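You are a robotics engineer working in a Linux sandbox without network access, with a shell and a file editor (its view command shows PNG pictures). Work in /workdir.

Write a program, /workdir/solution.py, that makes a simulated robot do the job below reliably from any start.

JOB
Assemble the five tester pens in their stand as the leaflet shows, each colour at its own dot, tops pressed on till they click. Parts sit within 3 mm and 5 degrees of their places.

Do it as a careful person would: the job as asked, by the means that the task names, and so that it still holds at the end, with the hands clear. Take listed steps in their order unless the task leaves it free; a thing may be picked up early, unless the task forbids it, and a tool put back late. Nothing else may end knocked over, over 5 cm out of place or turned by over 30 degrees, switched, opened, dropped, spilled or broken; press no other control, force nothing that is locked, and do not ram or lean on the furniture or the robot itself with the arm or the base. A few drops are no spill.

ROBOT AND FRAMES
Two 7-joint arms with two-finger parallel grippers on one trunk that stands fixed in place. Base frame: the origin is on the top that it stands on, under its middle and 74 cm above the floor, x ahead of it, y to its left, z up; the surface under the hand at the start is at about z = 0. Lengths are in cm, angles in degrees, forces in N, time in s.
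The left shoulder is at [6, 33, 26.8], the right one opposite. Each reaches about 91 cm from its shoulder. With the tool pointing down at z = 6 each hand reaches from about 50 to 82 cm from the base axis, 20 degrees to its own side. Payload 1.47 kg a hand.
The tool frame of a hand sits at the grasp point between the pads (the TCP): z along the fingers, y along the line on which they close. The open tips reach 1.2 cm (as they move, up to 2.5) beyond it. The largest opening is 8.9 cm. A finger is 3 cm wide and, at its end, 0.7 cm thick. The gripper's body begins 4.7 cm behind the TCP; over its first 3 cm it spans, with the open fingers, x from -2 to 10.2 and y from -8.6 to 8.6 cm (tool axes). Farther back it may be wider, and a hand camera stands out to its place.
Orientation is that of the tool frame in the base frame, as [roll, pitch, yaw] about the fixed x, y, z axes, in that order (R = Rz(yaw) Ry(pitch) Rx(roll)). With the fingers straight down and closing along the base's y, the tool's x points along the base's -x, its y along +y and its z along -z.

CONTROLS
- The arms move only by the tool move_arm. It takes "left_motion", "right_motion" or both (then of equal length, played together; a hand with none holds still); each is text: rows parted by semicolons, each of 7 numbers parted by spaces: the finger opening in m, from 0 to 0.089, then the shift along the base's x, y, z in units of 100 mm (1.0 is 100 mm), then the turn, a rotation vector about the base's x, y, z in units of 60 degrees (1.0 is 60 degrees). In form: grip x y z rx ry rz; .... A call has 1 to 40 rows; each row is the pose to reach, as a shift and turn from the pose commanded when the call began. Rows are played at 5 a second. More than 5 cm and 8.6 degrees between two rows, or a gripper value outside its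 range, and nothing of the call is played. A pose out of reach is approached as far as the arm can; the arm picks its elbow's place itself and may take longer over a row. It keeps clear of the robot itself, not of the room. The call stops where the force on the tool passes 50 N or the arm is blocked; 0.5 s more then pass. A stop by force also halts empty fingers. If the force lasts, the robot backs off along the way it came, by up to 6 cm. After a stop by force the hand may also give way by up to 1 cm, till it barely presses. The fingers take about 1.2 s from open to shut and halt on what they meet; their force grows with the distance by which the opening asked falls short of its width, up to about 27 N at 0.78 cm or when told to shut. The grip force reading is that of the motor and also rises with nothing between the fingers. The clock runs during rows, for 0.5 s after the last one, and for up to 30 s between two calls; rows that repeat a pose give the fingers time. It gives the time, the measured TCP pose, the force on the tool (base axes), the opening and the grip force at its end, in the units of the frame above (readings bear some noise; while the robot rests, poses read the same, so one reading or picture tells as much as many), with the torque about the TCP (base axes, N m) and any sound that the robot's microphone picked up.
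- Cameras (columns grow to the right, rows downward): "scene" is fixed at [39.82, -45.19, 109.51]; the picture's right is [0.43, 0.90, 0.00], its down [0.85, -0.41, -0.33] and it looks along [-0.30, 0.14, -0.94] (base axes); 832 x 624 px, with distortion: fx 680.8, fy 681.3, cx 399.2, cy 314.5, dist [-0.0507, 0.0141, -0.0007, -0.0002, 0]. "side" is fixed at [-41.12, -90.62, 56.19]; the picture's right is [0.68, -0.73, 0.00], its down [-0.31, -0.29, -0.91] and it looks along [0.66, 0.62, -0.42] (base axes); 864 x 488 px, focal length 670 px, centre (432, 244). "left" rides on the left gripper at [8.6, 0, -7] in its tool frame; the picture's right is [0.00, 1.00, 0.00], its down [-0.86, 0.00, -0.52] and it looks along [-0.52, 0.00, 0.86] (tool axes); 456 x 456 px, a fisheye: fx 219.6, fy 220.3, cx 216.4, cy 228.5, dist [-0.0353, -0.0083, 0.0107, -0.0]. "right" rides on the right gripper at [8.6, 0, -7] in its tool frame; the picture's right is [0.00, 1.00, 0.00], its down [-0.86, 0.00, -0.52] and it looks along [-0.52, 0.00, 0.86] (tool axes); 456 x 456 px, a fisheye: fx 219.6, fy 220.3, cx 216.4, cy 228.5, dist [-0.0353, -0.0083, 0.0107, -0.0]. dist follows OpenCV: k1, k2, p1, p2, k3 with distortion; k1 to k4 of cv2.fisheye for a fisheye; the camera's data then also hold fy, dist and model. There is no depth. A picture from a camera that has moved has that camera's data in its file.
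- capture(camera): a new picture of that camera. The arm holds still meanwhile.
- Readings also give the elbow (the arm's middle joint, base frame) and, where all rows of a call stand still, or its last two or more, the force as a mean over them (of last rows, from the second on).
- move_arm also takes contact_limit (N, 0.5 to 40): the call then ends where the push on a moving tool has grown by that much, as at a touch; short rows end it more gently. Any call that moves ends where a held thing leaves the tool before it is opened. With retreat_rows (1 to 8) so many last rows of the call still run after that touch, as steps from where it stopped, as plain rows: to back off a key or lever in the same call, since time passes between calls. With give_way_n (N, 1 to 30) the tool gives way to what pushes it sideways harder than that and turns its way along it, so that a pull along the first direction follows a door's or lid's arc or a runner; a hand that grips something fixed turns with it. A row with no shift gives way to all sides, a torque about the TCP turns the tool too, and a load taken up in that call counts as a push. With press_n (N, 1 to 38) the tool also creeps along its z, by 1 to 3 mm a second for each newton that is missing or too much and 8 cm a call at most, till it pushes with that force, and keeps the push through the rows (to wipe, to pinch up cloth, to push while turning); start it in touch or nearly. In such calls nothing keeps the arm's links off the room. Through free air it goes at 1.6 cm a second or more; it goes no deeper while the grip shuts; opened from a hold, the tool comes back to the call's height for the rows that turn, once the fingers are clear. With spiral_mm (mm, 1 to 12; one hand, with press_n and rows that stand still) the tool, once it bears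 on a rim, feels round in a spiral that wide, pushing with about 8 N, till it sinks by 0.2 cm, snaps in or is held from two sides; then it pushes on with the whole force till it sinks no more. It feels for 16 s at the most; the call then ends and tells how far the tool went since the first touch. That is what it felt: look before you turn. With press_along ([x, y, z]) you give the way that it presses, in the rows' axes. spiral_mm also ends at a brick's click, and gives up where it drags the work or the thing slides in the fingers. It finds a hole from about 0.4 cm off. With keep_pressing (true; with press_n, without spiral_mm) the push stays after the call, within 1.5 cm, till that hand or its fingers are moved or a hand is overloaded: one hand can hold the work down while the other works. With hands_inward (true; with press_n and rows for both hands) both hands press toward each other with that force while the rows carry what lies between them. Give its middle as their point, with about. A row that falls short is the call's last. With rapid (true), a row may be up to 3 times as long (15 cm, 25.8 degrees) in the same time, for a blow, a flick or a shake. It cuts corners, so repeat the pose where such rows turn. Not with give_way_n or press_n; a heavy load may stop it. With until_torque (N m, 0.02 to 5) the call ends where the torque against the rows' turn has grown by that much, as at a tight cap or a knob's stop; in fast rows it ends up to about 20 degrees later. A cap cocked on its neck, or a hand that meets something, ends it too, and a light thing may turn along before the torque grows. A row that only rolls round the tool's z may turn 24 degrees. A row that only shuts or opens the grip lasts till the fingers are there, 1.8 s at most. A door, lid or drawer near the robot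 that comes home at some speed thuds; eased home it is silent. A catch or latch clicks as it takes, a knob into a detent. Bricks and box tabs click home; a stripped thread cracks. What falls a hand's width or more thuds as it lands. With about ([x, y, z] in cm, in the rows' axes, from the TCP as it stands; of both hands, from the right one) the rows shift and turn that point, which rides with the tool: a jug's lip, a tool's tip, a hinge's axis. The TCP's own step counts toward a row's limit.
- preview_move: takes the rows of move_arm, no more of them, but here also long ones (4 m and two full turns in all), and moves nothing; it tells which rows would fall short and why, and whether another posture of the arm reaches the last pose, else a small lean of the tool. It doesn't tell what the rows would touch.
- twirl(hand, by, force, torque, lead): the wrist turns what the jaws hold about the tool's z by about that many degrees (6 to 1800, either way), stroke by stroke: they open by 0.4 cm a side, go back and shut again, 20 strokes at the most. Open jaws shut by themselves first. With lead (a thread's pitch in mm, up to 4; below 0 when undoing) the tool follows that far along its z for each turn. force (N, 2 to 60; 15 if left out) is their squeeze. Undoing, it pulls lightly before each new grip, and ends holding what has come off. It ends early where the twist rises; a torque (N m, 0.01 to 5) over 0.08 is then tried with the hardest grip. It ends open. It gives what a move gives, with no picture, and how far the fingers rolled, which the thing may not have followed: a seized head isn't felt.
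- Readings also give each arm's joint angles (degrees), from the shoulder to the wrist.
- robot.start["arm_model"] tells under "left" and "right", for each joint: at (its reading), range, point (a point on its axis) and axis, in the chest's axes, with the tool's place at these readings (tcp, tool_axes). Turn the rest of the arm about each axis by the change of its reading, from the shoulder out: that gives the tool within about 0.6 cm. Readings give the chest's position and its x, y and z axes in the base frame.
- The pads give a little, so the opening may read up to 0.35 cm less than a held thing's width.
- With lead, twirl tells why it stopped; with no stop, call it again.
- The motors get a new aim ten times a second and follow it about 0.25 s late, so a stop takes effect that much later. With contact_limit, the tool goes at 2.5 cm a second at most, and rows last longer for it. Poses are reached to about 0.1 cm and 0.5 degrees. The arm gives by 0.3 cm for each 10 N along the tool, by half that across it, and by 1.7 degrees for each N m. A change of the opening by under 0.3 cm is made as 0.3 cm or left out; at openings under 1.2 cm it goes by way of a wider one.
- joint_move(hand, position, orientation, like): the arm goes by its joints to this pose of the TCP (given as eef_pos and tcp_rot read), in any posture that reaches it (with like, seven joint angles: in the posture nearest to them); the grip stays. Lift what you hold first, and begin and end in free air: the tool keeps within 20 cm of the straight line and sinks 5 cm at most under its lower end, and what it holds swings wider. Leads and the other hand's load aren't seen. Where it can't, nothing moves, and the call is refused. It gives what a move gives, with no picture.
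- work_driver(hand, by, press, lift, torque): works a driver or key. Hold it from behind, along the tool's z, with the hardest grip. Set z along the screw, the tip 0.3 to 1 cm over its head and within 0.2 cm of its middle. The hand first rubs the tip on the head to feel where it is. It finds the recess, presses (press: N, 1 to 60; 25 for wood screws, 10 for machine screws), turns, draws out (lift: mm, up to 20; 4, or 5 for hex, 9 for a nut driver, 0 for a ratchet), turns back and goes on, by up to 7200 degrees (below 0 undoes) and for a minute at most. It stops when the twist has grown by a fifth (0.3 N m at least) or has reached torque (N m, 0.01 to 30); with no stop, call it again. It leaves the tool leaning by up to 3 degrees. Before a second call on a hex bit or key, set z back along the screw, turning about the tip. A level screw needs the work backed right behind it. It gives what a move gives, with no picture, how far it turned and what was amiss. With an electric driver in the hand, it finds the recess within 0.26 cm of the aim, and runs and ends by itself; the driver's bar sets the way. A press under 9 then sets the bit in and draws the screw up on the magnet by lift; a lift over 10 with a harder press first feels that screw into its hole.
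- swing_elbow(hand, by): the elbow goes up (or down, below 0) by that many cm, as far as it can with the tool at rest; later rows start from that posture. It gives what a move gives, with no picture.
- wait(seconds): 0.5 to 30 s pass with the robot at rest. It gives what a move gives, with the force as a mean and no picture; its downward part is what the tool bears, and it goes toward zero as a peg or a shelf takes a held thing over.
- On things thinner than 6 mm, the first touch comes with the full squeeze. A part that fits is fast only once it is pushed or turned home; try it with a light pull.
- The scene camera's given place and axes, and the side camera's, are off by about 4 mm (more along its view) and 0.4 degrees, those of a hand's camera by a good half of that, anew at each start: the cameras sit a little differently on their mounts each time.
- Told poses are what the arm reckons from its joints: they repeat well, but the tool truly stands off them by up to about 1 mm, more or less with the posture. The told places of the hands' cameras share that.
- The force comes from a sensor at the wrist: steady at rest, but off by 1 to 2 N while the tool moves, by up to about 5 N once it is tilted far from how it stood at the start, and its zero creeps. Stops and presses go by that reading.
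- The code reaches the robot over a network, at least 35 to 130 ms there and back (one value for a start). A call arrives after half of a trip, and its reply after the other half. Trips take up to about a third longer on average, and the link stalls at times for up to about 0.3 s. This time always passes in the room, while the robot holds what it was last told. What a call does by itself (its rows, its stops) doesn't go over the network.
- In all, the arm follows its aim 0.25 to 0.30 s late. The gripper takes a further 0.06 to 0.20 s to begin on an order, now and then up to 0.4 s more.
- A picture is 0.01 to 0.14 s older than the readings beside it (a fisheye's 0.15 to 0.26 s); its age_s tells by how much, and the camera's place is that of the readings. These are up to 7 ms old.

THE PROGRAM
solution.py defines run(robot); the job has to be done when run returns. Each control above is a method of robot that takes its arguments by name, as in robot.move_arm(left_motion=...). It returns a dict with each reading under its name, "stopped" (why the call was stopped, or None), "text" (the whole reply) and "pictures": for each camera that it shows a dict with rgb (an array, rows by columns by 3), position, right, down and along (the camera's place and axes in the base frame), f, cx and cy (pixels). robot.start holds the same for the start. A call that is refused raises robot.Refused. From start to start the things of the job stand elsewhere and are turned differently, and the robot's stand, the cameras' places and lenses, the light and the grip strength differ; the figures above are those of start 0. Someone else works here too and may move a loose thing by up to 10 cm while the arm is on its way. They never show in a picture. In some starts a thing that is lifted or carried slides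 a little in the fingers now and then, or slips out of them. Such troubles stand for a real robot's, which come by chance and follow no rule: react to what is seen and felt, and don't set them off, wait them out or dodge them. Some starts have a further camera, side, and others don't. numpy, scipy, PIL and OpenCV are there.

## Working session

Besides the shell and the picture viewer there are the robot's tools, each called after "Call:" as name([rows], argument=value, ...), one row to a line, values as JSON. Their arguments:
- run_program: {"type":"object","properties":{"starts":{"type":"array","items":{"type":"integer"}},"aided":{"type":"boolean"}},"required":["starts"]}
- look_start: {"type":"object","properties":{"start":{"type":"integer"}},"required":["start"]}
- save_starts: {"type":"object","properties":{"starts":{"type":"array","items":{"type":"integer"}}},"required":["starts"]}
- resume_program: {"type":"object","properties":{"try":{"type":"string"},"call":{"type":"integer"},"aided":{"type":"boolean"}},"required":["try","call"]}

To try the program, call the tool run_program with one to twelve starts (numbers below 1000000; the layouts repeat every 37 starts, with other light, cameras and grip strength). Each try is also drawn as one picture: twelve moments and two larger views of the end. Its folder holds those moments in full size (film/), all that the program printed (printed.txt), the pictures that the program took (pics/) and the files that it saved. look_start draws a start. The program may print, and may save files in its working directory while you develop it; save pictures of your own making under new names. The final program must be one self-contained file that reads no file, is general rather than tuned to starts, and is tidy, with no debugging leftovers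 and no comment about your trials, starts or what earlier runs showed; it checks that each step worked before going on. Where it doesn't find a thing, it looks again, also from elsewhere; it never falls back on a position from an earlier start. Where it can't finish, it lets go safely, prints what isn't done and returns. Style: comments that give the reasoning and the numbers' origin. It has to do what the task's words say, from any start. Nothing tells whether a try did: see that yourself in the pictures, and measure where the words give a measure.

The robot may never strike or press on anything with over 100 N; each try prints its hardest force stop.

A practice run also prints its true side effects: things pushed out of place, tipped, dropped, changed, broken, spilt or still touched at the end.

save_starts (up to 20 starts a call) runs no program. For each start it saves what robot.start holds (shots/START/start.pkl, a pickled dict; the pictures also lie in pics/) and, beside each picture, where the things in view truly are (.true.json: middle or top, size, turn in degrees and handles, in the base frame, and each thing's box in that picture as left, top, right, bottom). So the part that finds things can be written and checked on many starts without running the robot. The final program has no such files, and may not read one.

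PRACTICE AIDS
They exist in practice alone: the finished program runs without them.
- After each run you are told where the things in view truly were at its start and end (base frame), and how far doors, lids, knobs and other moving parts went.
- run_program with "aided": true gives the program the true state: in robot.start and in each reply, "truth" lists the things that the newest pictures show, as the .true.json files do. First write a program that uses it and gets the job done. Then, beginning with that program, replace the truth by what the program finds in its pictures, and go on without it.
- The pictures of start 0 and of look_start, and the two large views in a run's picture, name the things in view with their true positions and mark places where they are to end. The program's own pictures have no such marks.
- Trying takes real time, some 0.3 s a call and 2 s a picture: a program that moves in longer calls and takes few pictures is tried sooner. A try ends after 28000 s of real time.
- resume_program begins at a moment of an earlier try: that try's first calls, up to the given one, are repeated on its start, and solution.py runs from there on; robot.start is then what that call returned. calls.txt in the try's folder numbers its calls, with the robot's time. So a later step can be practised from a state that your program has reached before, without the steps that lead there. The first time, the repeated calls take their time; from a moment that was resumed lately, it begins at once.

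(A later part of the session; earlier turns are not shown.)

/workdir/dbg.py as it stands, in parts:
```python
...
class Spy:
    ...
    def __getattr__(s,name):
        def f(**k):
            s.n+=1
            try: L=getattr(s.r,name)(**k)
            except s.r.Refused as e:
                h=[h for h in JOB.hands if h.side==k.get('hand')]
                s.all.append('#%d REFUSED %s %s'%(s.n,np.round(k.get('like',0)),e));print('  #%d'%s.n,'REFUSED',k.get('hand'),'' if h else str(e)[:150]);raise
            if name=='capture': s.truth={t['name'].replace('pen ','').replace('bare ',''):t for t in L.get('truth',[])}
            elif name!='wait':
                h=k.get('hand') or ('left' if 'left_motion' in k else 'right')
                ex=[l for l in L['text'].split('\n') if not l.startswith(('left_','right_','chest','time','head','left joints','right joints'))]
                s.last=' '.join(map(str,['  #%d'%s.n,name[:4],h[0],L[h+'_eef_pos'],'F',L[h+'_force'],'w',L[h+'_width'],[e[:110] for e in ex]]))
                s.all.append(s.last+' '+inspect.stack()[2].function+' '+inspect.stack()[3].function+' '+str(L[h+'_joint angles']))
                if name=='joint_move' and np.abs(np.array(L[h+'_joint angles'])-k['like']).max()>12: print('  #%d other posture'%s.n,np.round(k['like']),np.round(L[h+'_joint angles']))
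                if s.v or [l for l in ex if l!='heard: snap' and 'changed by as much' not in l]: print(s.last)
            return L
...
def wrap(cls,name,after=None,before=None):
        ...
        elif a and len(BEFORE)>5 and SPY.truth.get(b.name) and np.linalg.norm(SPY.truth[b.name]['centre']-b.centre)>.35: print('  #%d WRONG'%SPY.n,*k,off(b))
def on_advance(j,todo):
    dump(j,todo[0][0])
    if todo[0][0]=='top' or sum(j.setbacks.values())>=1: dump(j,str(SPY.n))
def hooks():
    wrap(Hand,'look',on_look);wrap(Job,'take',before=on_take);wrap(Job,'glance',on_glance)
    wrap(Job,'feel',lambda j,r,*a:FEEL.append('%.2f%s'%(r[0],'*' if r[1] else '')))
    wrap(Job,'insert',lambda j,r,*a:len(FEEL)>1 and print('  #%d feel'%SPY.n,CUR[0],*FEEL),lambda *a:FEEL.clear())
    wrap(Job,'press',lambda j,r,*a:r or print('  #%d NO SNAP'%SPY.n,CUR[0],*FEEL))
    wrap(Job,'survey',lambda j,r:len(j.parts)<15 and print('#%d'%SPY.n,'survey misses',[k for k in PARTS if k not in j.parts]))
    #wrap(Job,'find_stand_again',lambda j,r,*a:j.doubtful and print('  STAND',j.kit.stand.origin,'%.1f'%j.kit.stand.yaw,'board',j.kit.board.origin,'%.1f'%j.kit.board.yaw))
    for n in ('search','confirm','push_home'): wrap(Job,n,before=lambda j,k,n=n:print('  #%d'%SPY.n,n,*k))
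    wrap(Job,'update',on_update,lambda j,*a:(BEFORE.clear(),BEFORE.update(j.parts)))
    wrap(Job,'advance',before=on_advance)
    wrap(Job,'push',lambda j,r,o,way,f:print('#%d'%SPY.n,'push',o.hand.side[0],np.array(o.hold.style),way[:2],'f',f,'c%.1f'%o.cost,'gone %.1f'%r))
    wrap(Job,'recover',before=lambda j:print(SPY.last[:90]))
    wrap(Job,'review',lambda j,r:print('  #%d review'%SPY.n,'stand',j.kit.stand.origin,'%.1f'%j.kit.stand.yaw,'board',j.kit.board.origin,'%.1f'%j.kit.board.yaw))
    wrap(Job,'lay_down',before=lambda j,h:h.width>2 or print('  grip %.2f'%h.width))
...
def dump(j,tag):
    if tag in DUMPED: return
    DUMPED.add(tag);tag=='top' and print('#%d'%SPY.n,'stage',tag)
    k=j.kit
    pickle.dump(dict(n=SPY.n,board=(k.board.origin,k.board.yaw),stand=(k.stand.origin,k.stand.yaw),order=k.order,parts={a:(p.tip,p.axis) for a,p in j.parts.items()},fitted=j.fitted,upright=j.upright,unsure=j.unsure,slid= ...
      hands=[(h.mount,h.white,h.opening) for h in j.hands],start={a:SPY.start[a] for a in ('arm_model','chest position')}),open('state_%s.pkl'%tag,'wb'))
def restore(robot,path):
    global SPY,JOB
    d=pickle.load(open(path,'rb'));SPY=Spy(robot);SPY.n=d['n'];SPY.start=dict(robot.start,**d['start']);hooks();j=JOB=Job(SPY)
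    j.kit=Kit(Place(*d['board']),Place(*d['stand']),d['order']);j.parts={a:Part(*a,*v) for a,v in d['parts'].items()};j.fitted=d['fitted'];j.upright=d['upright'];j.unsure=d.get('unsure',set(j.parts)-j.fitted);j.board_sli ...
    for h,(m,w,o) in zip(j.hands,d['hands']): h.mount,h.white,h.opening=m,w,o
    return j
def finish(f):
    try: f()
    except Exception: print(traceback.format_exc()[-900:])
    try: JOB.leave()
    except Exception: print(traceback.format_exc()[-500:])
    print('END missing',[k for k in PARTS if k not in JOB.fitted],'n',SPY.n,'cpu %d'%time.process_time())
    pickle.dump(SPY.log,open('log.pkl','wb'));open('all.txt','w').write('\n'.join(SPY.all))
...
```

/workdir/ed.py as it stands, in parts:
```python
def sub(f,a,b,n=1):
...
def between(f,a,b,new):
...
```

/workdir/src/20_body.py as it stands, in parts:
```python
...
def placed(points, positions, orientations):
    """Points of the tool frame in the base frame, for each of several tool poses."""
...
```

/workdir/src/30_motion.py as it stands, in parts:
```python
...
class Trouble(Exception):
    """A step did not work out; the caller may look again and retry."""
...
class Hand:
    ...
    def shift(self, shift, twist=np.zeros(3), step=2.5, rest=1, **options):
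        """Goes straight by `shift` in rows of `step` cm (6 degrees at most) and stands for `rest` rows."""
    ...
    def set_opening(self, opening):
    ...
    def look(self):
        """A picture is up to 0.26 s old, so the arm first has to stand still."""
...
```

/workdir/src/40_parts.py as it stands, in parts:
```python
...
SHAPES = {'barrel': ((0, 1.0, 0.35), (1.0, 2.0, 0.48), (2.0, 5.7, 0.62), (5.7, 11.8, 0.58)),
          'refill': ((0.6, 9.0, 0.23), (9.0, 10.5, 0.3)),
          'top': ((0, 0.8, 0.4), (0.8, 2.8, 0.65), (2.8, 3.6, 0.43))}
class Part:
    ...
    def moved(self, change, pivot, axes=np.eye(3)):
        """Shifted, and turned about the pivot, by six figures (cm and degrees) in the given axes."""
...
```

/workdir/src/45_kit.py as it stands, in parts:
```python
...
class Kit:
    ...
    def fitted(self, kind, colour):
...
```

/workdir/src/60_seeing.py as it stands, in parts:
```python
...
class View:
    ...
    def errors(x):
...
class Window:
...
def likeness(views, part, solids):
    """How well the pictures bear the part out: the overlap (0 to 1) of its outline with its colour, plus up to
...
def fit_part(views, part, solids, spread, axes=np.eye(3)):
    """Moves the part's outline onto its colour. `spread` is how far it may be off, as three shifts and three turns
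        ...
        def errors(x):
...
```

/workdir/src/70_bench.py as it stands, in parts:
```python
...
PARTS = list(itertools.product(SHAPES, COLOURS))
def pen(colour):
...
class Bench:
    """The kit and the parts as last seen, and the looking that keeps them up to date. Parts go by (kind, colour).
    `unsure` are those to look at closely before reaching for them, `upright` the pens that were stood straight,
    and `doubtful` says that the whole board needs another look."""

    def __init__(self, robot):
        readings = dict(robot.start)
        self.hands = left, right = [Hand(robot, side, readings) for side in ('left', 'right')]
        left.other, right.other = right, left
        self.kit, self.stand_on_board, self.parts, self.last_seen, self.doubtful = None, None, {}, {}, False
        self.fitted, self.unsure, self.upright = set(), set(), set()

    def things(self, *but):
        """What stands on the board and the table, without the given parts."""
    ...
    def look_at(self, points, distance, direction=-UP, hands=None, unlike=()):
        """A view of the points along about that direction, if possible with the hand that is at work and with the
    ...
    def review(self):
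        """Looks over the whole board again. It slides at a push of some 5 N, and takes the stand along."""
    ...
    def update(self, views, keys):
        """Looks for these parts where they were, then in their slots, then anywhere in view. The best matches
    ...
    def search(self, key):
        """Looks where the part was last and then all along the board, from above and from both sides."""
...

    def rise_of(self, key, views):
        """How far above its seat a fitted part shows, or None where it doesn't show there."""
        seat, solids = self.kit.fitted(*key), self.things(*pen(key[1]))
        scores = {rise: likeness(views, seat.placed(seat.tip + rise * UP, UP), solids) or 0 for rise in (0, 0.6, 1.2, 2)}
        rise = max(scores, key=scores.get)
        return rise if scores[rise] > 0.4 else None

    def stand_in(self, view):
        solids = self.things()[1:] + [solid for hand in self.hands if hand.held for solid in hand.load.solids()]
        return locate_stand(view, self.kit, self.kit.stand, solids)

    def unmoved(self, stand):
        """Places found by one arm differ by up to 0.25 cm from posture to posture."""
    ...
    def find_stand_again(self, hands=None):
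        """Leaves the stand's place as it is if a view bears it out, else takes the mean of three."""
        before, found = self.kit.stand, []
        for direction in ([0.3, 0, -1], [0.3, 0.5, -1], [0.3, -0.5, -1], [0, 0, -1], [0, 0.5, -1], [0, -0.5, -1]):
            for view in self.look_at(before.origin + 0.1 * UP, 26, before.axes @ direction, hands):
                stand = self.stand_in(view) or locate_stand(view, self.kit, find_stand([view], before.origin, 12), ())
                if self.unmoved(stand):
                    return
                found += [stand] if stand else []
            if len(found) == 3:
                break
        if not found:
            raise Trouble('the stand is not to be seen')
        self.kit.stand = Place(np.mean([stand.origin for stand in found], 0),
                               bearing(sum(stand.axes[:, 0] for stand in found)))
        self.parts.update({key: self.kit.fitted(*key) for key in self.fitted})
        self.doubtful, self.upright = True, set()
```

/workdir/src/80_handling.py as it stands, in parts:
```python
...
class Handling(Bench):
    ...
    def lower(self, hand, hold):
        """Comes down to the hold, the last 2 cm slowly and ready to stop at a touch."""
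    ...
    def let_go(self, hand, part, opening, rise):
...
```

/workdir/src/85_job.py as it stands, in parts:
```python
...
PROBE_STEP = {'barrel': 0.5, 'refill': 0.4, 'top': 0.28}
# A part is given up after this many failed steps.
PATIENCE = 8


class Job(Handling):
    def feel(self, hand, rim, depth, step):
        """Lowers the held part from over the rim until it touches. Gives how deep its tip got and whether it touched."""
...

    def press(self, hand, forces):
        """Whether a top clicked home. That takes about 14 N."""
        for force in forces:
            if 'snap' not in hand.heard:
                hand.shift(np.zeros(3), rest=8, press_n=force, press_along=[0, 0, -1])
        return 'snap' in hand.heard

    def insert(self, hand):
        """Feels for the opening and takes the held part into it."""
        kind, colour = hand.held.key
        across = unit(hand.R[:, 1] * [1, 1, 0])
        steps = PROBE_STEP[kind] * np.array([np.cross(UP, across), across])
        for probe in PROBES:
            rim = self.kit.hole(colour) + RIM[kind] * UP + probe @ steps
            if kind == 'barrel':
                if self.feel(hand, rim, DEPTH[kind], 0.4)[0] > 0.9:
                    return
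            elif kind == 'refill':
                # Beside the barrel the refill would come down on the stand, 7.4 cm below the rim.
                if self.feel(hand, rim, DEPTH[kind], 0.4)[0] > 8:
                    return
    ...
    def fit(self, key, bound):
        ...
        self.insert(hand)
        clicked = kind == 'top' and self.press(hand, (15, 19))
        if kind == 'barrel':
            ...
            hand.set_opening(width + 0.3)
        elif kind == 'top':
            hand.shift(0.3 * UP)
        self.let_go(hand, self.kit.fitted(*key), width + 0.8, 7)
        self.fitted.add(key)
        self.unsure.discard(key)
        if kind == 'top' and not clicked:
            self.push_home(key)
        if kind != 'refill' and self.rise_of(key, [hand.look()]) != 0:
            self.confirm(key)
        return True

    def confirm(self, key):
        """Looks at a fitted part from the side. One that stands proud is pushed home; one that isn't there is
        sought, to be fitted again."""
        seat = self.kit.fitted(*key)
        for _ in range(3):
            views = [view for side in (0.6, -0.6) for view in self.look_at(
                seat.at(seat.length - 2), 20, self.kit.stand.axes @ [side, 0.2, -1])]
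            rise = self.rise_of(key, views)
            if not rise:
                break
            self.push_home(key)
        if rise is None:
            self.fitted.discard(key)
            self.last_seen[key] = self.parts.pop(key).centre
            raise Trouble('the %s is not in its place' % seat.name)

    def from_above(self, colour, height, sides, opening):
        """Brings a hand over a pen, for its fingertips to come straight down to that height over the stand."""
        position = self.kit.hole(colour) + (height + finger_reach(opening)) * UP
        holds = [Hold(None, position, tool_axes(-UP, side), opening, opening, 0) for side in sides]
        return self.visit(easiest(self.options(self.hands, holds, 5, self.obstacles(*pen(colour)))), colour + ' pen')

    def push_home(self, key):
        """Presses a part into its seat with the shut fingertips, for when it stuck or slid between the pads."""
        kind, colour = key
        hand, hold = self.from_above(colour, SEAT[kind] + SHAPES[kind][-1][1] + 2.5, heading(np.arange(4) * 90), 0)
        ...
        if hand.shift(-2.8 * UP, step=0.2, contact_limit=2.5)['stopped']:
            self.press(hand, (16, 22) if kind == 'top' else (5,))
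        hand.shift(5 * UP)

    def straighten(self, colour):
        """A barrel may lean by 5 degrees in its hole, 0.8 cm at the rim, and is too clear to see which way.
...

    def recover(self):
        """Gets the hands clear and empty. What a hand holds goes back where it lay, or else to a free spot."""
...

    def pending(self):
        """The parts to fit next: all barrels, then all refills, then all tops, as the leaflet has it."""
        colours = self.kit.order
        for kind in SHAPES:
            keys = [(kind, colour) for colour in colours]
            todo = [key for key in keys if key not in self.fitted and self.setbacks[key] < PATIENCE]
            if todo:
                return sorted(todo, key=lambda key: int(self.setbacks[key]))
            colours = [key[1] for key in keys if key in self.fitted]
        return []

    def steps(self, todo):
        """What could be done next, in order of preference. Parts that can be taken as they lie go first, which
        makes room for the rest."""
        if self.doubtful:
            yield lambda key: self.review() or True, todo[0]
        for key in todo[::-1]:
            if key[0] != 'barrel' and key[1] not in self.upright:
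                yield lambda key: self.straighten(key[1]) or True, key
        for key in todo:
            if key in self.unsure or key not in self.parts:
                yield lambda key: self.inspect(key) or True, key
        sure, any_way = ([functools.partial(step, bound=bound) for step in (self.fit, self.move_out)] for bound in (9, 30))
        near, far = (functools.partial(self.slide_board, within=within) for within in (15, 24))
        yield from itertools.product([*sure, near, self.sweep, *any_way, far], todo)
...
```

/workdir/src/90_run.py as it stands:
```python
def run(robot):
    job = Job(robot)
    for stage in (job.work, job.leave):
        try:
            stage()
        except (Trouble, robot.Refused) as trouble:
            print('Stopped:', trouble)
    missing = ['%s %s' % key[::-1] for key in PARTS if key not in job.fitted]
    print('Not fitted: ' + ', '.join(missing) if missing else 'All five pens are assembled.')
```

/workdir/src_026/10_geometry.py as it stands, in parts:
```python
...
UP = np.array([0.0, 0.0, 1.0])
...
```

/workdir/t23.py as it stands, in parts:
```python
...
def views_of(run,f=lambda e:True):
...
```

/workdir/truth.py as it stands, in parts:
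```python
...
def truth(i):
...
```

View /workdir/v/a.png

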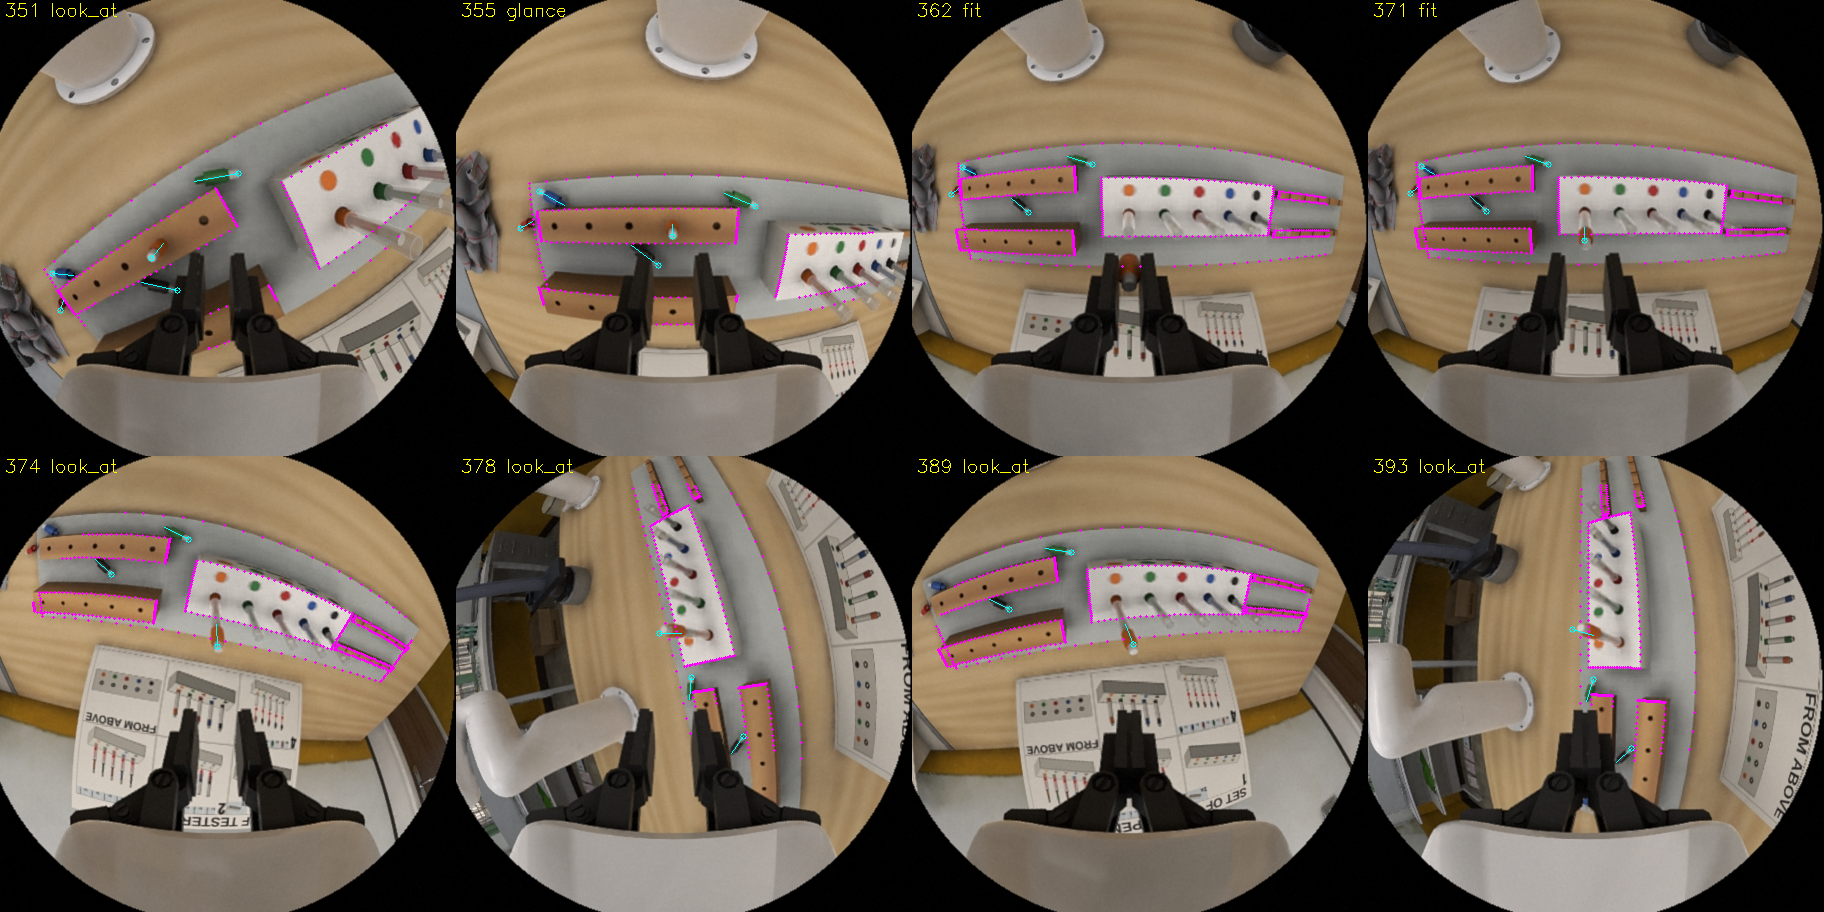

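```bash
cd /workdir && cat t14.py | head -60; cat ed.py; cat > t31.py <<'P'
from t23 import *
import sys,copy
def bench(e):
    j=Job.__new__(Job);j.kit=e['K'];j.parts={k:Part(*k,*v) for k,v in e['parts'].items()};j.hands=[];return j
def offs(j,key,views,align=True):
    if align:
        vs=[]
        for v in views:
            s=j.stand_in(v);v=copy.copy(v)
            if s: v.place=v.place+j.kit.stand.origin-s.origin
            else: print('no stand')
            vs.append(v)
        views=vs
    seat,solids=j.kit.fitted(*key),j.things(*pen(key[1]))
    sp=(.3,.3,.3 if len(views)>1 else 0,0,0,0)
    fits=[fit_part(views,seat.placed(seat.tip+r*UP,UP),solids,sp) for r in (0,1.2,2.4)]
    sc=[likeness(views,f,solids) or 0 for f in fits]
    return fits[int(np.argmax(sc))].tip-seat.tip,np.array(sc)
if __name__=='__main__':
  for run in sys.argv[1:]:
    E=views_of(run,lambda e:e['tag']=='fit' and not e['held'])
    for e in E:
        j=bench(e);key=e['cur'];t=e['truth'].get('%s %s'%key[::-1]);b=e['truth'].get('%s barrel'%key[1])
        print(run,e['n'],key,*offs(j,key,[e['view']]),offs(j,key,[e['view']],False)[0][:2],'true',t and np.array(t['centre'])-j.kit.fitted(*key).centre,t and t['tilt'])
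P
python3 t31.py 039_start3 039_start1 039_start7
```

```text
from tw import *
def mkjob(i,flip=1):
    Sx,Sy,fix,parts=world(i)
    job=Job(Fake(i));job.kit=kit=Kit(Place([Sx+1,Sy,.9],0),Place([Sx,Sy,5.9],0),list(COLOURS))
    for h in job.hands: h.readings[h.side+'_joint angles']=Hand.REST.copy()
    job.hands[1].readings['right_joint angles']=Hand.REST+[0,20,0,0,0,0,0]
    for c in COLOURS:
        for k in ('barrel','refill'): job.parts[k,c]=kit.fitted(k,c);job.fitted.add((k,c))
        p=parts['top',c]
        job.parts['top',c]=p if p.upright else kit.lying('top',c,p.centre,bearing(p.axis*flip))
    return job
WAY=[0]
def dry(job):
    log=[]
    def push(option,way,force):
        WAY[0]=way
        log.append('%s %.0f,%.0f c%.1f'%(option.hand.side[0],*way[:2],option.cost));return np.linalg.norm(way)
    job.push=push;return log
if __name__=='__main__':
  for i in [int(a) for a in sys.argv[2:]] or range(int(sys.argv[1]),37,2):
    job=mkjob(i);out=[];t=time.time();log=dry(job);job.upright=set(COLOURS)
    def mk(f,tag):
        def g(k,bound):
            p=job.parts[k]
            r=(tag=='S' or not p.upright) and job.plan(p,f(p),tag=='S',bound)
            if r:
                if not p.upright: out.append('%s:%s%s%s%.1f/%.0f'%(k[1][:3],tag,'e' if r.hold.width>3 else '','<' if r.hand.side=='left' else '',r.hold.cost,r.effort))
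                job.parts[k]=job.kit.fitted(*k);job.fitted.add(k)
            return bool(r)
        return g
    job.fit,job.move_out=mk(square_holds,'S'),mk(loose_holds,'L')
    for n in range(12):
        todo=job.pending();job.unsure=set()
        if not todo: break
        for step,k in job.steps(todo):
            m=len(log)
            if step(k): break
        else: break
        if len(log)>m:
            out.append('[%s %s %s]'%('SLIDE' if job.doubtful else 'sweep',k[1][:3],log[-1]))
        if job.doubtful:
            job.doubtful=False;d=WAY[0]*(1-.6/np.linalg.norm(WAY[0]));B=job.kit.board;piv=B.at(np.array([0,19,0]))
            a=np.degrees(d[0]/45);T=turn(UP,a);d=d*[0,1,0]
            mv=lambda p:piv+T@(p-piv)+d
            job.kit.board=Place(mv(B.origin),B.yaw+a);job.kit.stand=Place(mv(job.kit.stand.origin),job.kit.stand.yaw+a)
            job.parts={b:p.placed(mv(p.tip),p.axis) if p.upright else job.kit.lying(*b,mv(p.centre),bearing(T@p.axis)) for b,p in job.parts.items()}
    print(i,*out,'STUCK' if todo else '',*[k[1] for k in todo],flush=True)
def sub(f,a,b,n=1):
    s=open(f).read(); assert s.count(a)>=1,(f,a); open(f,'w').write(s.replace(a,b) if n==0 else s.replace(a,b,n))
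def between(f,a,b,new):
    s=open(f).read(); i=s.index(a); j=s.index(b,i) if b else len(s); open(f,'w').write(s[:i]+new+s[j:])
039_start3 78 ('barrel', 'black') [-0.15  0.1   0.  ] [0.77 0.5  0.3 ] [-0.16  0.08] true [-0.09  0.02 -0.03] 1
039_start3 100 ('barrel', 'blue') [-0.06  0.07  0.  ] [0.8  0.41 0.25] [-0.02  0.05] true [-0.08  0.12 -0.03] 2
039_start3 121 ('barrel', 'red') [-0.03 -0.01  0.  ] [0.82 0.44 0.27] [ 0.03 -0.04] true [ 0.03 -0.08 -0.03] 0
039_start3 144 ('barrel', 'green') [-0.06  0.04  0.  ] [0.84 0.43 0.26] [0.01 0.02] true [-0.06  0.02 -0.03] 0
no stand
039_start3 167 ('barrel', 'orange') [ 0.06 -0.06  0.  ] [0.66 0.33 0.2 ] [ 0.06 -0.06] true [-0.05  0.02 -0.03] 0
039_start3 371 ('top', 'orange') [0.46 0.06 0.  ] [0.54 0.47 0.41] [0.45 0.13] true [ 0.35  0.12 -0.03] 2
039_start3 720 ('top', 'black') [ 0.09 -0.3   0.  ] [0.74 0.38 0.05] [ 0.08 -0.26] true [ 0.01 -0.08 -0.03] 0
no stand
039_start3 766 ('top', 'blue') [ 0.63 -0.38  0.  ] [0.74 0.36 0.05] [ 0.63 -0.38] true [ 0.02 -0.08 -0.03] 0
no stand
039_start3 810 ('top', 'red') [ 0.54 -0.33  0.  ] [0.76 0.36 0.05] [ 0.54 -0.33] true [ 0.03 -0.08 -0.03] 0
no stand
039_start3 905 ('top', 'green') [ 0.17 -0.02  0.  ] [0.3  0.26 0.22] [ 0.17 -0.02] true [ 0.04  0.02 -0.03] 0
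039_start1 81 ('barrel', 'black') [-0.08  0.24  0.  ] [0.54 0.42 0.31] [-0.11  0.15] true [-0.05 -0.01  0.02] 0
039_start1 104 ('barrel', 'blue') [-0.14 -0.06  0.  ] [0.87 0.44 0.27] [-0.12 -0.06] true [-0.04 -0.11  0.02] 0
039_start1 130 ('barrel', 'red') [-0.2  -0.03  0.  ] [0.82 0.4  0.24] [-0.14 -0.01] true [-0.13 -0.01  0.02] 3
039_start1 153 ('barrel', 'green') [-0.13 -0.01  0.  ] [0.85 0.44 0.27] [-0.07 -0.06] true [ 0.08 -0.01  0.02] 0
no stand
039_start1 179 ('barrel', 'orange') [0.17 0.01 0.  ] [0.79 0.4  0.25] [0.17 0.01] true [ 0.29 -0.01  0.02] 4
no stand
039_start1 397 ('top', 'black') [ 0.08 -0.01  0.  ] [0.65 0.54 0.47] [ 0.08 -0.01] true [0.05 0.09 0.02] 1
no stand
039_start1 431 ('top', 'green') [-0.01 -0.04  0.  ] [0.83 0.71 0.59] [-0.01 -0.04] true [ 0.18 -0.11  0.02] 0
no stand
039_start1 457 ('top', 'orange') [-0.11 -0.04  0.  ] [0.75 0.63 0.51] [-0.11 -0.04] true [ 0.09 -0.01  0.02] 0
no stand
039_start1 503 ('top', 'blue') [0.67 0.1  0.  ] [0.76 0.38 0.06] [0.67 0.1 ] true [-0.04 -0.11  0.02] 0
no stand
039_start1 563 ('top', 'red') [ 0.64 -0.33  0.  ] [0.74 0.39 0.06] [ 0.64 -0.33] true [ 0.07 -0.01  0.02] 0
039_start7 79 ('barrel', 'black') [0.04 0.15 0.  ] [0.76 0.57 0.34] [0.03 0.18] true [-0.07 -0.07 -0.05] 0
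039_start7 103 ('barrel', 'blue') [ 0.06 -0.14  0.  ] [0.88 0.49 0.31] [-0.02 -0.27] true [-0.05 -0.07 -0.05] 0
039_start7 128 ('barrel', 'red') [ 0.04 -0.15  0.  ] [0.88 0.52 0.33] [-0.05 -0.26] true [-0.13 -0.07 -0.05] 0
039_start7 150 ('barrel', 'green') [-0.18  0.05  0.  ] [0.87 0.48 0.29] [-0.24 -0.07] true [ 0.1   0.03 -0.05] 0
no stand
039_start7 173 ('barrel', 'orange') [-0.29 -0.02  0.  ] [0.79 0.4  0.25] [-0.29 -0.02] true [ 0.02  0.03 -0.05] 0
no stand
039_start7 369 ('top', 'black') [-0.05  0.14  0.  ] [0.86 0.69 0.52] [-0.05  0.14] true [-0.07  0.03 -0.05] 0
no stand
039_start7 405 ('top', 'green') [-0.03  0.06  0.  ] [0.83 0.67 0.52] [-0.03  0.06] true [ 0.1  -0.07 -0.05] 0
no stand
039_start7 591 ('top', 'orange') [-0.06  0.08  0.  ] [0.74 0.65 0.57] [-0.06  0.08] true [ 0.02 -0.01 -0.05] 0
039_start7 666 ('top', 'red') [ 0.01 -0.05  0.  ] [0.88 0.57 0.25] [-0.05 -0.14] true [-0.04 -0.01 -0.05] 0
no stand
039_start7 741 ('top', 'blue') [-0.26  0.04  0.  ] [0.83 0.56 0.12] [-0.26  0.04] true [ 0.03 -0.   -0.05] 0
```

```bash
cd /workdir && for r in 1 7 12; do grep -h -B2 -A3 "snap" runs/039_start$r/all.txt | python3 -c "
import sys,re,numpy as np
np.set_printoptions(precision=2,suppress=True,linewidth=200)
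blk=[]
def fl():
    if len(blk)>=6:
        P=np.array([eval(re.search(r'\[.*?\]',l).group()) for l in blk]);F=np.array([eval(re.search(r'F (\[.*?\])',l).group(1)) for l in blk])
        print(blk[0].split()[0],blk[0].split()[2],*[(p-P[0]) for p in P[1:5]],F[2:4,2])
for l in sys.stdin:
    if l.startswith('--'): fl();blk=[]
    else: blk.append(l)
fl()"; done
```

```text
#390 r [ 0.07  0.03 -1.34] [ 0.14  0.17 -1.54] [ 0.11  0.13 -1.53] [ 0.1   0.12 -1.52] [14.2  8.3]
#424 l [ 0.   -0.06 -1.29] [ 0.14 -0.34 -1.43] [ 0.12 -0.19 -1.41] [ 0.11 -0.16 -1.4 ] [15.5  9.8]
#450 l [ 0.02 -0.06 -1.3 ] [ 0.2  -0.3  -1.42] [ 0.13 -0.27 -1.42] [ 0.12 -0.24 -1.4 ] [15.5 11.5]
#496 l [ 0.04 -0.05 -1.24] [ 0.09 -0.19 -1.41] [ 0.02 -0.12 -1.4 ] [ 0.01 -0.11 -1.39] [13.5  8.7]
#556 r [-0.04  0.17 -0.06] [ 0.01  0.18 -0.16] [-0.03  0.13 -0.16] [-0.05  0.13 -0.15] [18.4 13.2]
#362 l [ 0.01 -0.02 -1.34] [ 0.12 -0.31 -1.56] [ 0.05 -0.23 -1.59] [ 0.06 -0.23 -1.58] [14.2  9.4]
#398 l [ 0.04 -0.01 -1.23] [ 0.21 -0.37 -1.54] [ 0.14 -0.23 -1.53] [ 0.15 -0.24 -1.53] [13.7  9.2]
#584 r [ 0.06 -0.01 -1.03] [-0.02  0.06 -1.19] [ 0.02  0.06 -1.17] [ 0.03  0.04 -1.17] [14.7  8.2]
#659 r [ 0.05  0.15 -0.05] [ 0.1   0.19 -0.32] [ 0.05  0.04 -0.31] [ 0.03  0.06 -0.3 ] [17.1  9.3]
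#734 r [ 0.02 -0.02 -1.17] [ 0.22  0.09 -1.66] [ 0.1   0.07 -1.66] [ 0.12  0.06 -1.65] [13.   5.4]
#386 l [ 0.05 -0.02 -1.25] [ 0.17 -0.36 -1.42] [ 0.12 -0.24 -1.42] [ 0.12 -0.22 -1.41] [14.9 10.9]
#473 l [-0.05  0.   -1.06] [ 0.2  -0.04 -1.25] [ 0.07  0.   -1.2 ] [ 0.08  0.02 -1.2 ] [15.   8.5]
#625 l [ 0.01 -0.03 -1.24] [ 0.09 -0.29 -1.42] [ 0.06 -0.2  -1.4 ] [ 0.02 -0.2  -1.39] [15.3 10.4]
#695 r [ 0.03  0.01 -1.28] [ 0.06  0.22 -1.46] [ 0.02  0.15 -1.43] [ 0.    0.15 -1.42] [15.2  8.3]
#736 r [ 0.01 -0.02 -1.23] [ 0.06  0.19 -1.4 ] [ 0.01  0.14 -1.37] [-0.05  0.1  -1.36] [14.3  8. ]
```

```bash
cd /workdir && cp -r src src_039 && python3 - <<'P'
from ed import *
f='src/70_bench.py'
between(f,"    def rise_of(","    def stand_in(",'''    def stand_from_both_sides(self):
        """Views of the pens, each set right by the stand that it shows, which takes out the arm's own errors."""
        views, middle = [], self.kit.stand.origin + 5 * UP
        for direction in ([0.7, 0.15, -1], [0, -0.3, -1], [-0.6, 0.15, -1]):
            for view in self.look_at(middle, 21, self.kit.stand.axes @ direction):
                stand = self.stand_in(view)
                if self.unmoved(stand):
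                    view.place = view.place + self.kit.stand.origin - stand.origin
                    views.append(view)
        return views

    def off_seat(self, key, views):
        """How far a fitted part shows off its seat, or None where it doesn't show there."""
        seat, solids = self.kit.fitted(*key), self.things(*pen(key[1]))
        fits = [fit_part(views, seat.placed(seat.tip + rise * UP, UP), solids, (0.3, 0.3, 0.3, 0, 0, 0))
                for rise in (0, 1.2, 2.4)]
        scores = [likeness(views, fit, solids) or 0 for fit in fits]
        return fits[np.argmax(scores)].tip - seat.tip if max(scores) > 0.4 else None

''')
sub(f,'''    `unsure` are those to look at closely before reaching for them, `upright` the pens that were stood straight,
    and `doubtful` says that the whole board needs another look."""''','''    `unsure` are those to look at closely before reaching for them, `confirmed` those seen to sit right, `upright`
    the pens that were stood straight, and `doubtful` says that the whole board needs another look."""''')
sub(f,"self.fitted, self.unsure, self.upright = set(), set(), set()","self.fitted, self.confirmed, self.unsure, self.upright = set(), set(), set(), set()")
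f='src/85_job.py'
between(f,"        clicked = kind == 'top' and","    def from_above(",'''        if kind == 'top':
            if self.press(hand, (15, 19)):
                self.clicked.add(key)
            # This takes the load off the arm, which has also given way sideways under it.
            hand.shift(0.6 * UP)
        elif kind == 'barrel':
            # Its shoulder catches on the hole's edge while it is gripped; it slides home between loosened pads.
            hand.set_opening(width + 0.3)
        self.let_go(hand, self.kit.fitted(*key), width + 0.8, 7)
        self.fitted.add(key)
        self.unsure.discard(key)
        if kind == 'refill':
            self.confirmed.add(key)
        return True

    def confirm(self, keys):
        """Looks whether fitted parts sit right. One that stands proud or hasn't clicked is pushed home. A finished
        pen is stood straight if its top is off by half of the 0.3 cm allowed; that also tells by touch whether
        a part is there that doesn't show."""
        views = self.stand_from_both_sides()
        if len(views) < 2:
            self.find_stand_again()
            raise Trouble('the pens do not show plainly')
        for key, offset in [(key, self.off_seat(key, views)) for key in keys]:
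            top = key[0] == 'top'
            if offset is not None and offset[2] > 0.45 or top and key not in self.clicked and self.setbacks[key] < 6:
                self.setbacks[key] += 2
                self.push_home(key)
            elif offset is None or top and np.linalg.norm(offset[:2]) > 0.15:
                self.setbacks[key] += 2
                self.straighten(key)
            else:
                self.confirmed.add(key)
        return True

''')
open('/tmp/x','w')
P
sed -n '/def from_above/,$p' src/85_job.py | head -5
```

```text
    def from_above(self, colour, height, sides, opening):
        """Brings a hand over a pen, for its fingertips to come straight down to that height over the stand."""
        position = self.kit.hole(colour) + (height + finger_reach(opening)) * UP
        holds = [Hold(None, position, tool_axes(-UP, side), opening, opening, 0) for side in sides]
        return self.visit(easiest(self.options(self.hands, holds, 5, self.obstacles(*pen(colour)))), colour + ' pen')
```

```bash
cd /workdir && python3 - <<'P'
from ed import *
f='src/85_job.py'
between(f,"        if kind == 'top':\n            if self.press","    def from_above(",'''        if kind == 'top':
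            self.press(hand, key, (15, 19))
            # This takes the load off the arm, which has also given way sideways under it.
            hand.shift(0.6 * UP)
        elif kind == 'barrel':
            # Its shoulder catches on the hole's edge while it is gripped; it slides home between loosened pads.
            hand.set_opening(width + 0.3)
        self.let_go(hand, self.kit.fitted(*key), width + 0.8, 7)
        self.fitted.add(key)
        self.unsure.discard(key)
        if kind == 'refill':
            self.confirmed.add(key)
        elif kind == 'top' and key not in self.clicked:
            self.confirm(key)
        return True

    def confirm(self, key):
        """Looks whether all fitted parts of this one's kind sit right. One that stands proud or hasn't clicked is
        pushed home. A pen is stood straight if its top is off by half of the 0.3 cm allowed; that also tells by
        touch whether a part that doesn't show is there."""
        keys = [other for other in PARTS if other[0] == key[0] and other in self.fitted]
        self.checks.update(set(keys) - self.confirmed)
        views, top = self.stand_from_all_sides(), key[0] == 'top'
        if len(views) < 2:
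            self.find_stand_again()
            raise Trouble('the pens do not show plainly')
        self.confirmed.difference_update(keys)
        for key, offset in [(key, self.off_seat(key, views)) for key in keys]:
            proud = offset is not None and (offset[2] > 0.45 or top and key not in self.clicked)
            if proud:
                self.push_home(key)
            if offset is None or top and (proud or np.linalg.norm(offset[:2]) > 0.15):
                self.straighten(key)
            elif not proud:
                self.confirmed.add(key)
        return True

''')
between(f,"    def press(","    def insert(",'''    def press(self, hand, key, forces):
        """Presses down with rising force until the part clicks home. A top takes about 14 N."""
        for force in forces:
            if 'snap' not in hand.heard:
                hand.shift(np.zeros(3), rest=8, press_n=force, press_along=[0, 0, -1])
        if 'snap' in hand.heard:
            self.clicked.add(key)

''')
sub(f,"self.press(hand, (16, 22) if","self.press(hand, key, (16, 22) if")
between(f,"    def straighten(","    def recover(",'''    def straighten(self, key):
        """A barrel may lean by 5 degrees in its hole, 0.8 cm at the rim, and is too clear to see which way.
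        Closing the fingers on its rim or its top, across the row and then along it, stands it up."""
        kind, colour = key
        height, width = UPPER_END[kind]
        for side in self.kit.stand.axes.T[1::-1]:
            hand, hold = self.from_above(colour, height, (side, -side), width + 2.1)
            self.lower(hand, hold)
            hand.set_opening(width - 0.4)
            found = hand.width > width - 0.25
            hand.set_opening(width + 1)
            hand.shift(5 * UP)
            if not found:
                if not self.find_stand_again():
                    for record in (self.fitted, self.confirmed, self.clicked):
                        record.discard(key)
                    self.last_seen[key] = self.parts.pop(key).centre
                raise Trouble('the fingers missed the %s %s' % key[::-1])
        self.upright.add(colour)
        return True

''')
sub(f,'''# A part is given up after this many failed steps.
PATIENCE = 8


class Job(Handling):
''','''# Where the fingertips close on a pen without and with its top: the height over the stand, and its width there.
UPPER_END = {'barrel': (6.2, 1.16), 'top': (7.9, 1.3)}
# A part is given up after so many failed steps, or after so many looks that found it sitting wrong.
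PATIENCE, CHECKS = 8, 5


class Job(Handling):
    def __init__(self, robot):
        super().__init__(robot)
        self.clicked, self.confirmed, self.checks = set(), set(), collections.Counter()

''')
between(f,"    def pending(","        for key in todo:\n            if key in self.unsure",'''    def pending(self):
        """The parts to fit, or else to check, next: all barrels, then all refills, then all tops, as the leaflet
        has it."""
        colours = self.kit.order
        for kind in SHAPES:
            keys = [(kind, colour) for colour in colours]
            todo = ([key for key in keys if key not in self.fitted and self.setbacks[key] < PATIENCE]
                    or [key for key in keys if key in self.fitted - self.confirmed and self.checks[key] < CHECKS])
            if todo:
                return sorted(todo, key=lambda key: int(self.setbacks[key]))
            colours = [key[1] for key in keys if key in self.fitted]
        return []

    def steps(self, todo):
        """What could be done next, in order of preference. Parts that can be taken as they lie go first, which
        makes room for the rest."""
        if todo[0] in self.fitted:
            yield self.confirm, todo[0]
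        if self.doubtful:
            yield lambda key: self.review() or True, todo[0]
        for key in todo[::-1]:
            if key[0] != 'barrel' and key[1] not in self.upright:
                yield lambda key: self.straighten(('barrel', key[1])), key
''')
f='src/70_bench.py'
sub(f,"stand_from_both_sides","stand_from_all_sides")
sub(f,'''    `unsure` are those to look at closely before reaching for them, `confirmed` those seen to sit right, `upright`
    the pens that were stood straight, and `doubtful` says that the whole board needs another look."""''','''    `unsure` are those to look at closely before reaching for them, `upright` the pens that were stood straight,
    and `doubtful` says that the whole board needs another look."""''')
sub(f,"self.fitted, self.confirmed, self.unsure, self.upright = set(), set(), set(), set()","self.fitted, self.unsure, self.upright = set(), set(), set()")
sub(f,'''"""Leaves the stand's place as it is if a view bears it out, else takes the mean of three."""''','''"""Whether the stand has moved. Its place stays as it is if a view bears it out, else is the mean of three."""''')
sub(f,'''                if self.unmoved(stand):
                    return
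''','''                if self.unmoved(stand):
                    return False
''')
sub(f,"        self.doubtful, self.upright = True, set()","        self.doubtful, self.upright = True, set()\n        return True")
f='src/90_run.py'
between(f,"    missing =",None,'''    missing = ['%s %s' % key[::-1] for key in PARTS if key not in job.confirmed]
    print('Not known to sit right: ' + ', '.join(missing) if missing else 'All five pens are assembled.')
''')
f='dbg.py'
sub(f,"wrap(Job,'press',lambda j,r,*a:r or print(","wrap(Job,'press',lambda j,r,h,k,*a:k in j.clicked or print(")
sub(f,"for n in ('search','confirm','push_home'):","wrap(Job,'off_seat',on_off)\n    wrap(Job,'straighten',before=lambda j,k:k[0]=='top' and print('  #%d straighten'%SPY.n,*k))\n    for n in ('search','push_home'):")
sub(f,"def on_advance(","""def on_off(j,r,k,views):
    t=SPY.truth.get('%s %s'%k[::-1]);tr=t and np.array(t['centre'])-j.kit.fitted(*k).centre
    if r is None or abs(r[2])>.25 or k[0]=='top' and np.linalg.norm(r[:2])>.12 or len(views)<3: print('  #%d seat'%SPY.n,*k,len(views),r,'true',tr)
def on_advance(""")
sub(f,"if k not in JOB.fitted],'n'","if k not in JOB.confirmed],'n'")
sub(f,"fitted=j.fitted,","fitted=j.fitted,confirmed=j.confirmed,clicked=j.clicked,")
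sub(f,"j.upright=d['upright'];","j.upright=d['upright'];j.confirmed=d.get('confirmed',{k for k in j.fitted if k[0]!='top'});j.clicked=d.get('clicked',set(j.fitted));")
sub(f,"if name=='joint_move' and np.abs(np.array(L[h+'_joint angles'])-k['like']).max()>12","if name=='joint_move' and np.abs(np.array(L[h+'_joint angles'])-k['like']).max()>25")
P
./build.sh dbg.py; python3 -c "import solution"; grep -n "Setback" -B3 -A3 runs/039_start7/printed.txt | head -20; awk -F'#' '{n=$2+0} n>=666 && n<=692' runs/039_start7/all.txt | cut -c1-190
```

```text
10-#636 take top red r [45.   2.3 -1. ] c0.8/6 op 2.3 [ 0.02 -0.01 -0.09] tilt 90
11-#666 take top blue r [0.  0.1] c0.7/3 op 2.7 [-0.02  0.04 -0.09] tilt 90
12-  grip 1.26
13:Setback: no free way for the right arm
14-  #679 move r [24.77, -43.08, 11.48] F [-0.2, -0.8, 1.0] w 1.26 []
15-#692 take top blue r [  0. -10.] c1.0/3 op 2.0 [ 0.07 -0.09 -0.09] tilt 90
16-  grip 1.26
  #667 move r [22.78, -7.31, 22.12] F [-1.0, -1.2, 3.0] w 2.77 [] set_opening visit [24.0, 0.1, 50.4, 122.1, -21.3, 97.9, -25.8]
  #668 join r [35.28, 1.17, 32.04] F [1.1, -0.4, 1.8] w 2.77 [] <genexpr> travel [33.5, -23.6, 13.6, 132.1, 9.4, 48.0, -64.9]
  #669 join r [43.0, -5.9, 61.98] F [2.8, 0.2, 4.8] w 2.77 [] <genexpr> travel [42.1, -39.0, -2.3, 131.2, 32.3, 7.3, -98.0]
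  #670 join r [43.3, -39.47, 72.35] F [2.0, -0.1, 6.9] w 2.77 [] <genexpr> travel [43.0, -53.7, -15.8, 131.0, 56.1, -28.5, -128.4]
  #671 join r [36.23, -63.41, 50.44] F [0.5, -0.6, 6.1] w 2.77 [] <genexpr> travel [51.2, -66.7, -31.9, 128.1, 87.7, -68.0, -169.3]
  #672 join r [24.77, -43.01, 11.48] F [-0.3, -1.0, 1.2] w 2.77 [] <genexpr> travel [59.6, -40.7, -64.7, 153.2, 135.0, -56.5, -149.8]
  #675 move r [24.91, -43.16, 5.59] F [0.0, -1.0, 1.2] w 2.77 [] reach lower [69.9, -33.8, -79.9, 156.2, 128.1, -44.1, -145.0]
  #676 move r [24.8, -43.13, 5.61] F [0.2, -0.9, 1.3] w 2.77 [] aim lower [69.6, -33.8, -79.6, 156.4, 128.1, -44.1, -144.9]
  #677 move r [24.84, -43.09, 3.51] F [-0.2, -0.6, 1.2] w 2.77 [] lower take [75.7, -30.6, -86.9, 157.2, 125.6, -38.8, -142.7]
  #678 move r [24.85, -43.09, 3.51] F [-0.1, -0.5, 1.2] w 1.26 [] set_opening take [75.7, -30.6, -86.8, 157.2, 125.6, -38.7, -142.7]
  #679 move r [24.77, -43.08, 11.48] F [-0.2, -0.8, 1.0] w 1.26 [] take f [59.6, -39.8, -65.1, 152.8, 135.7, -56.2, -150.3]
  #680 move r [24.78, -43.06, 19.47] F [0.0, -0.9, 1.0] w 1.26 [] recover f [55.8, -45.9, -53.2, 145.2, 142.7, -71.3, -152.9]
  #681 join r [24.82, -43.08, 11.52] F [0.0, -0.4, 1.4] w 1.26 [] <genexpr> travel [58.1, -37.4, -64.6, 152.2, 137.7, -54.7, -152.9]
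  #682 move r [24.85, -43.08, 8.58] F [0.0, -0.5, 1.0] w 1.26 [] reach set_down [62.3, -34.0, -71.2, 154.1, 134.9, -48.4, -151.2]
  #683 move r [24.79, -43.07, 3.49] F [-0.3, -0.8, 1.7] w 1.26 ['stopped in row 19 (right hand): the force on the tool changed by as much as was asked; the commanded pose now '] set_down put
  #684 move r [24.79, -43.07, 3.49] F [-0.2, -0.6, 1.1] w 2.74 [] set_opening let_go [75.8, -27.3, -87.7, 156.6, 129.2, -36.4, -146.5]
  #685 move r [24.75, -43.03, 11.47] F [-0.2, -0.8, 1.0] w 2.74 [] let_go set_down [57.8, -37.1, -64.5, 152.4, 137.9, -54.4, -153.0]
  #686 join r [22.0, -53.63, 22.71] F [-0.8, -1.0, 2.0] w 2.74 [] <genexpr> travel [34.9, -41.4, -37.7, 153.9, 122.8, -73.5, -156.5]
  #687 join r [31.49, -60.87, 26.57] F [-0.4, -1.0, 4.5] w 2.74 [] <genexpr> travel [23.7, -49.5, -37.2, 159.1, 91.2, -50.4, -141.1]
  #688 join r [37.05, -60.96, 34.92] F [0.5, -0.4, 6.0] w 2.74 [] <genexpr> travel [12.6, -59.6, -37.9, 165.6, 54.7, -28.5, -122.5]
  #689 join r [40.83, -52.6, 26.98] F [1.4, 0.0, 5.0] w 2.74 [] <genexpr> travel [4.8, -52.1, -46.9, 164.4, 16.0, 13.6, -116.7]
  #690 join r [23.0, -48.98, 10.32] F [0.8, -0.4, 1.5] w 2.74 [] <genexpr> travel [-6.3, -42.4, -53.8, 163.9, -21.7, 57.0, -109.6]
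```

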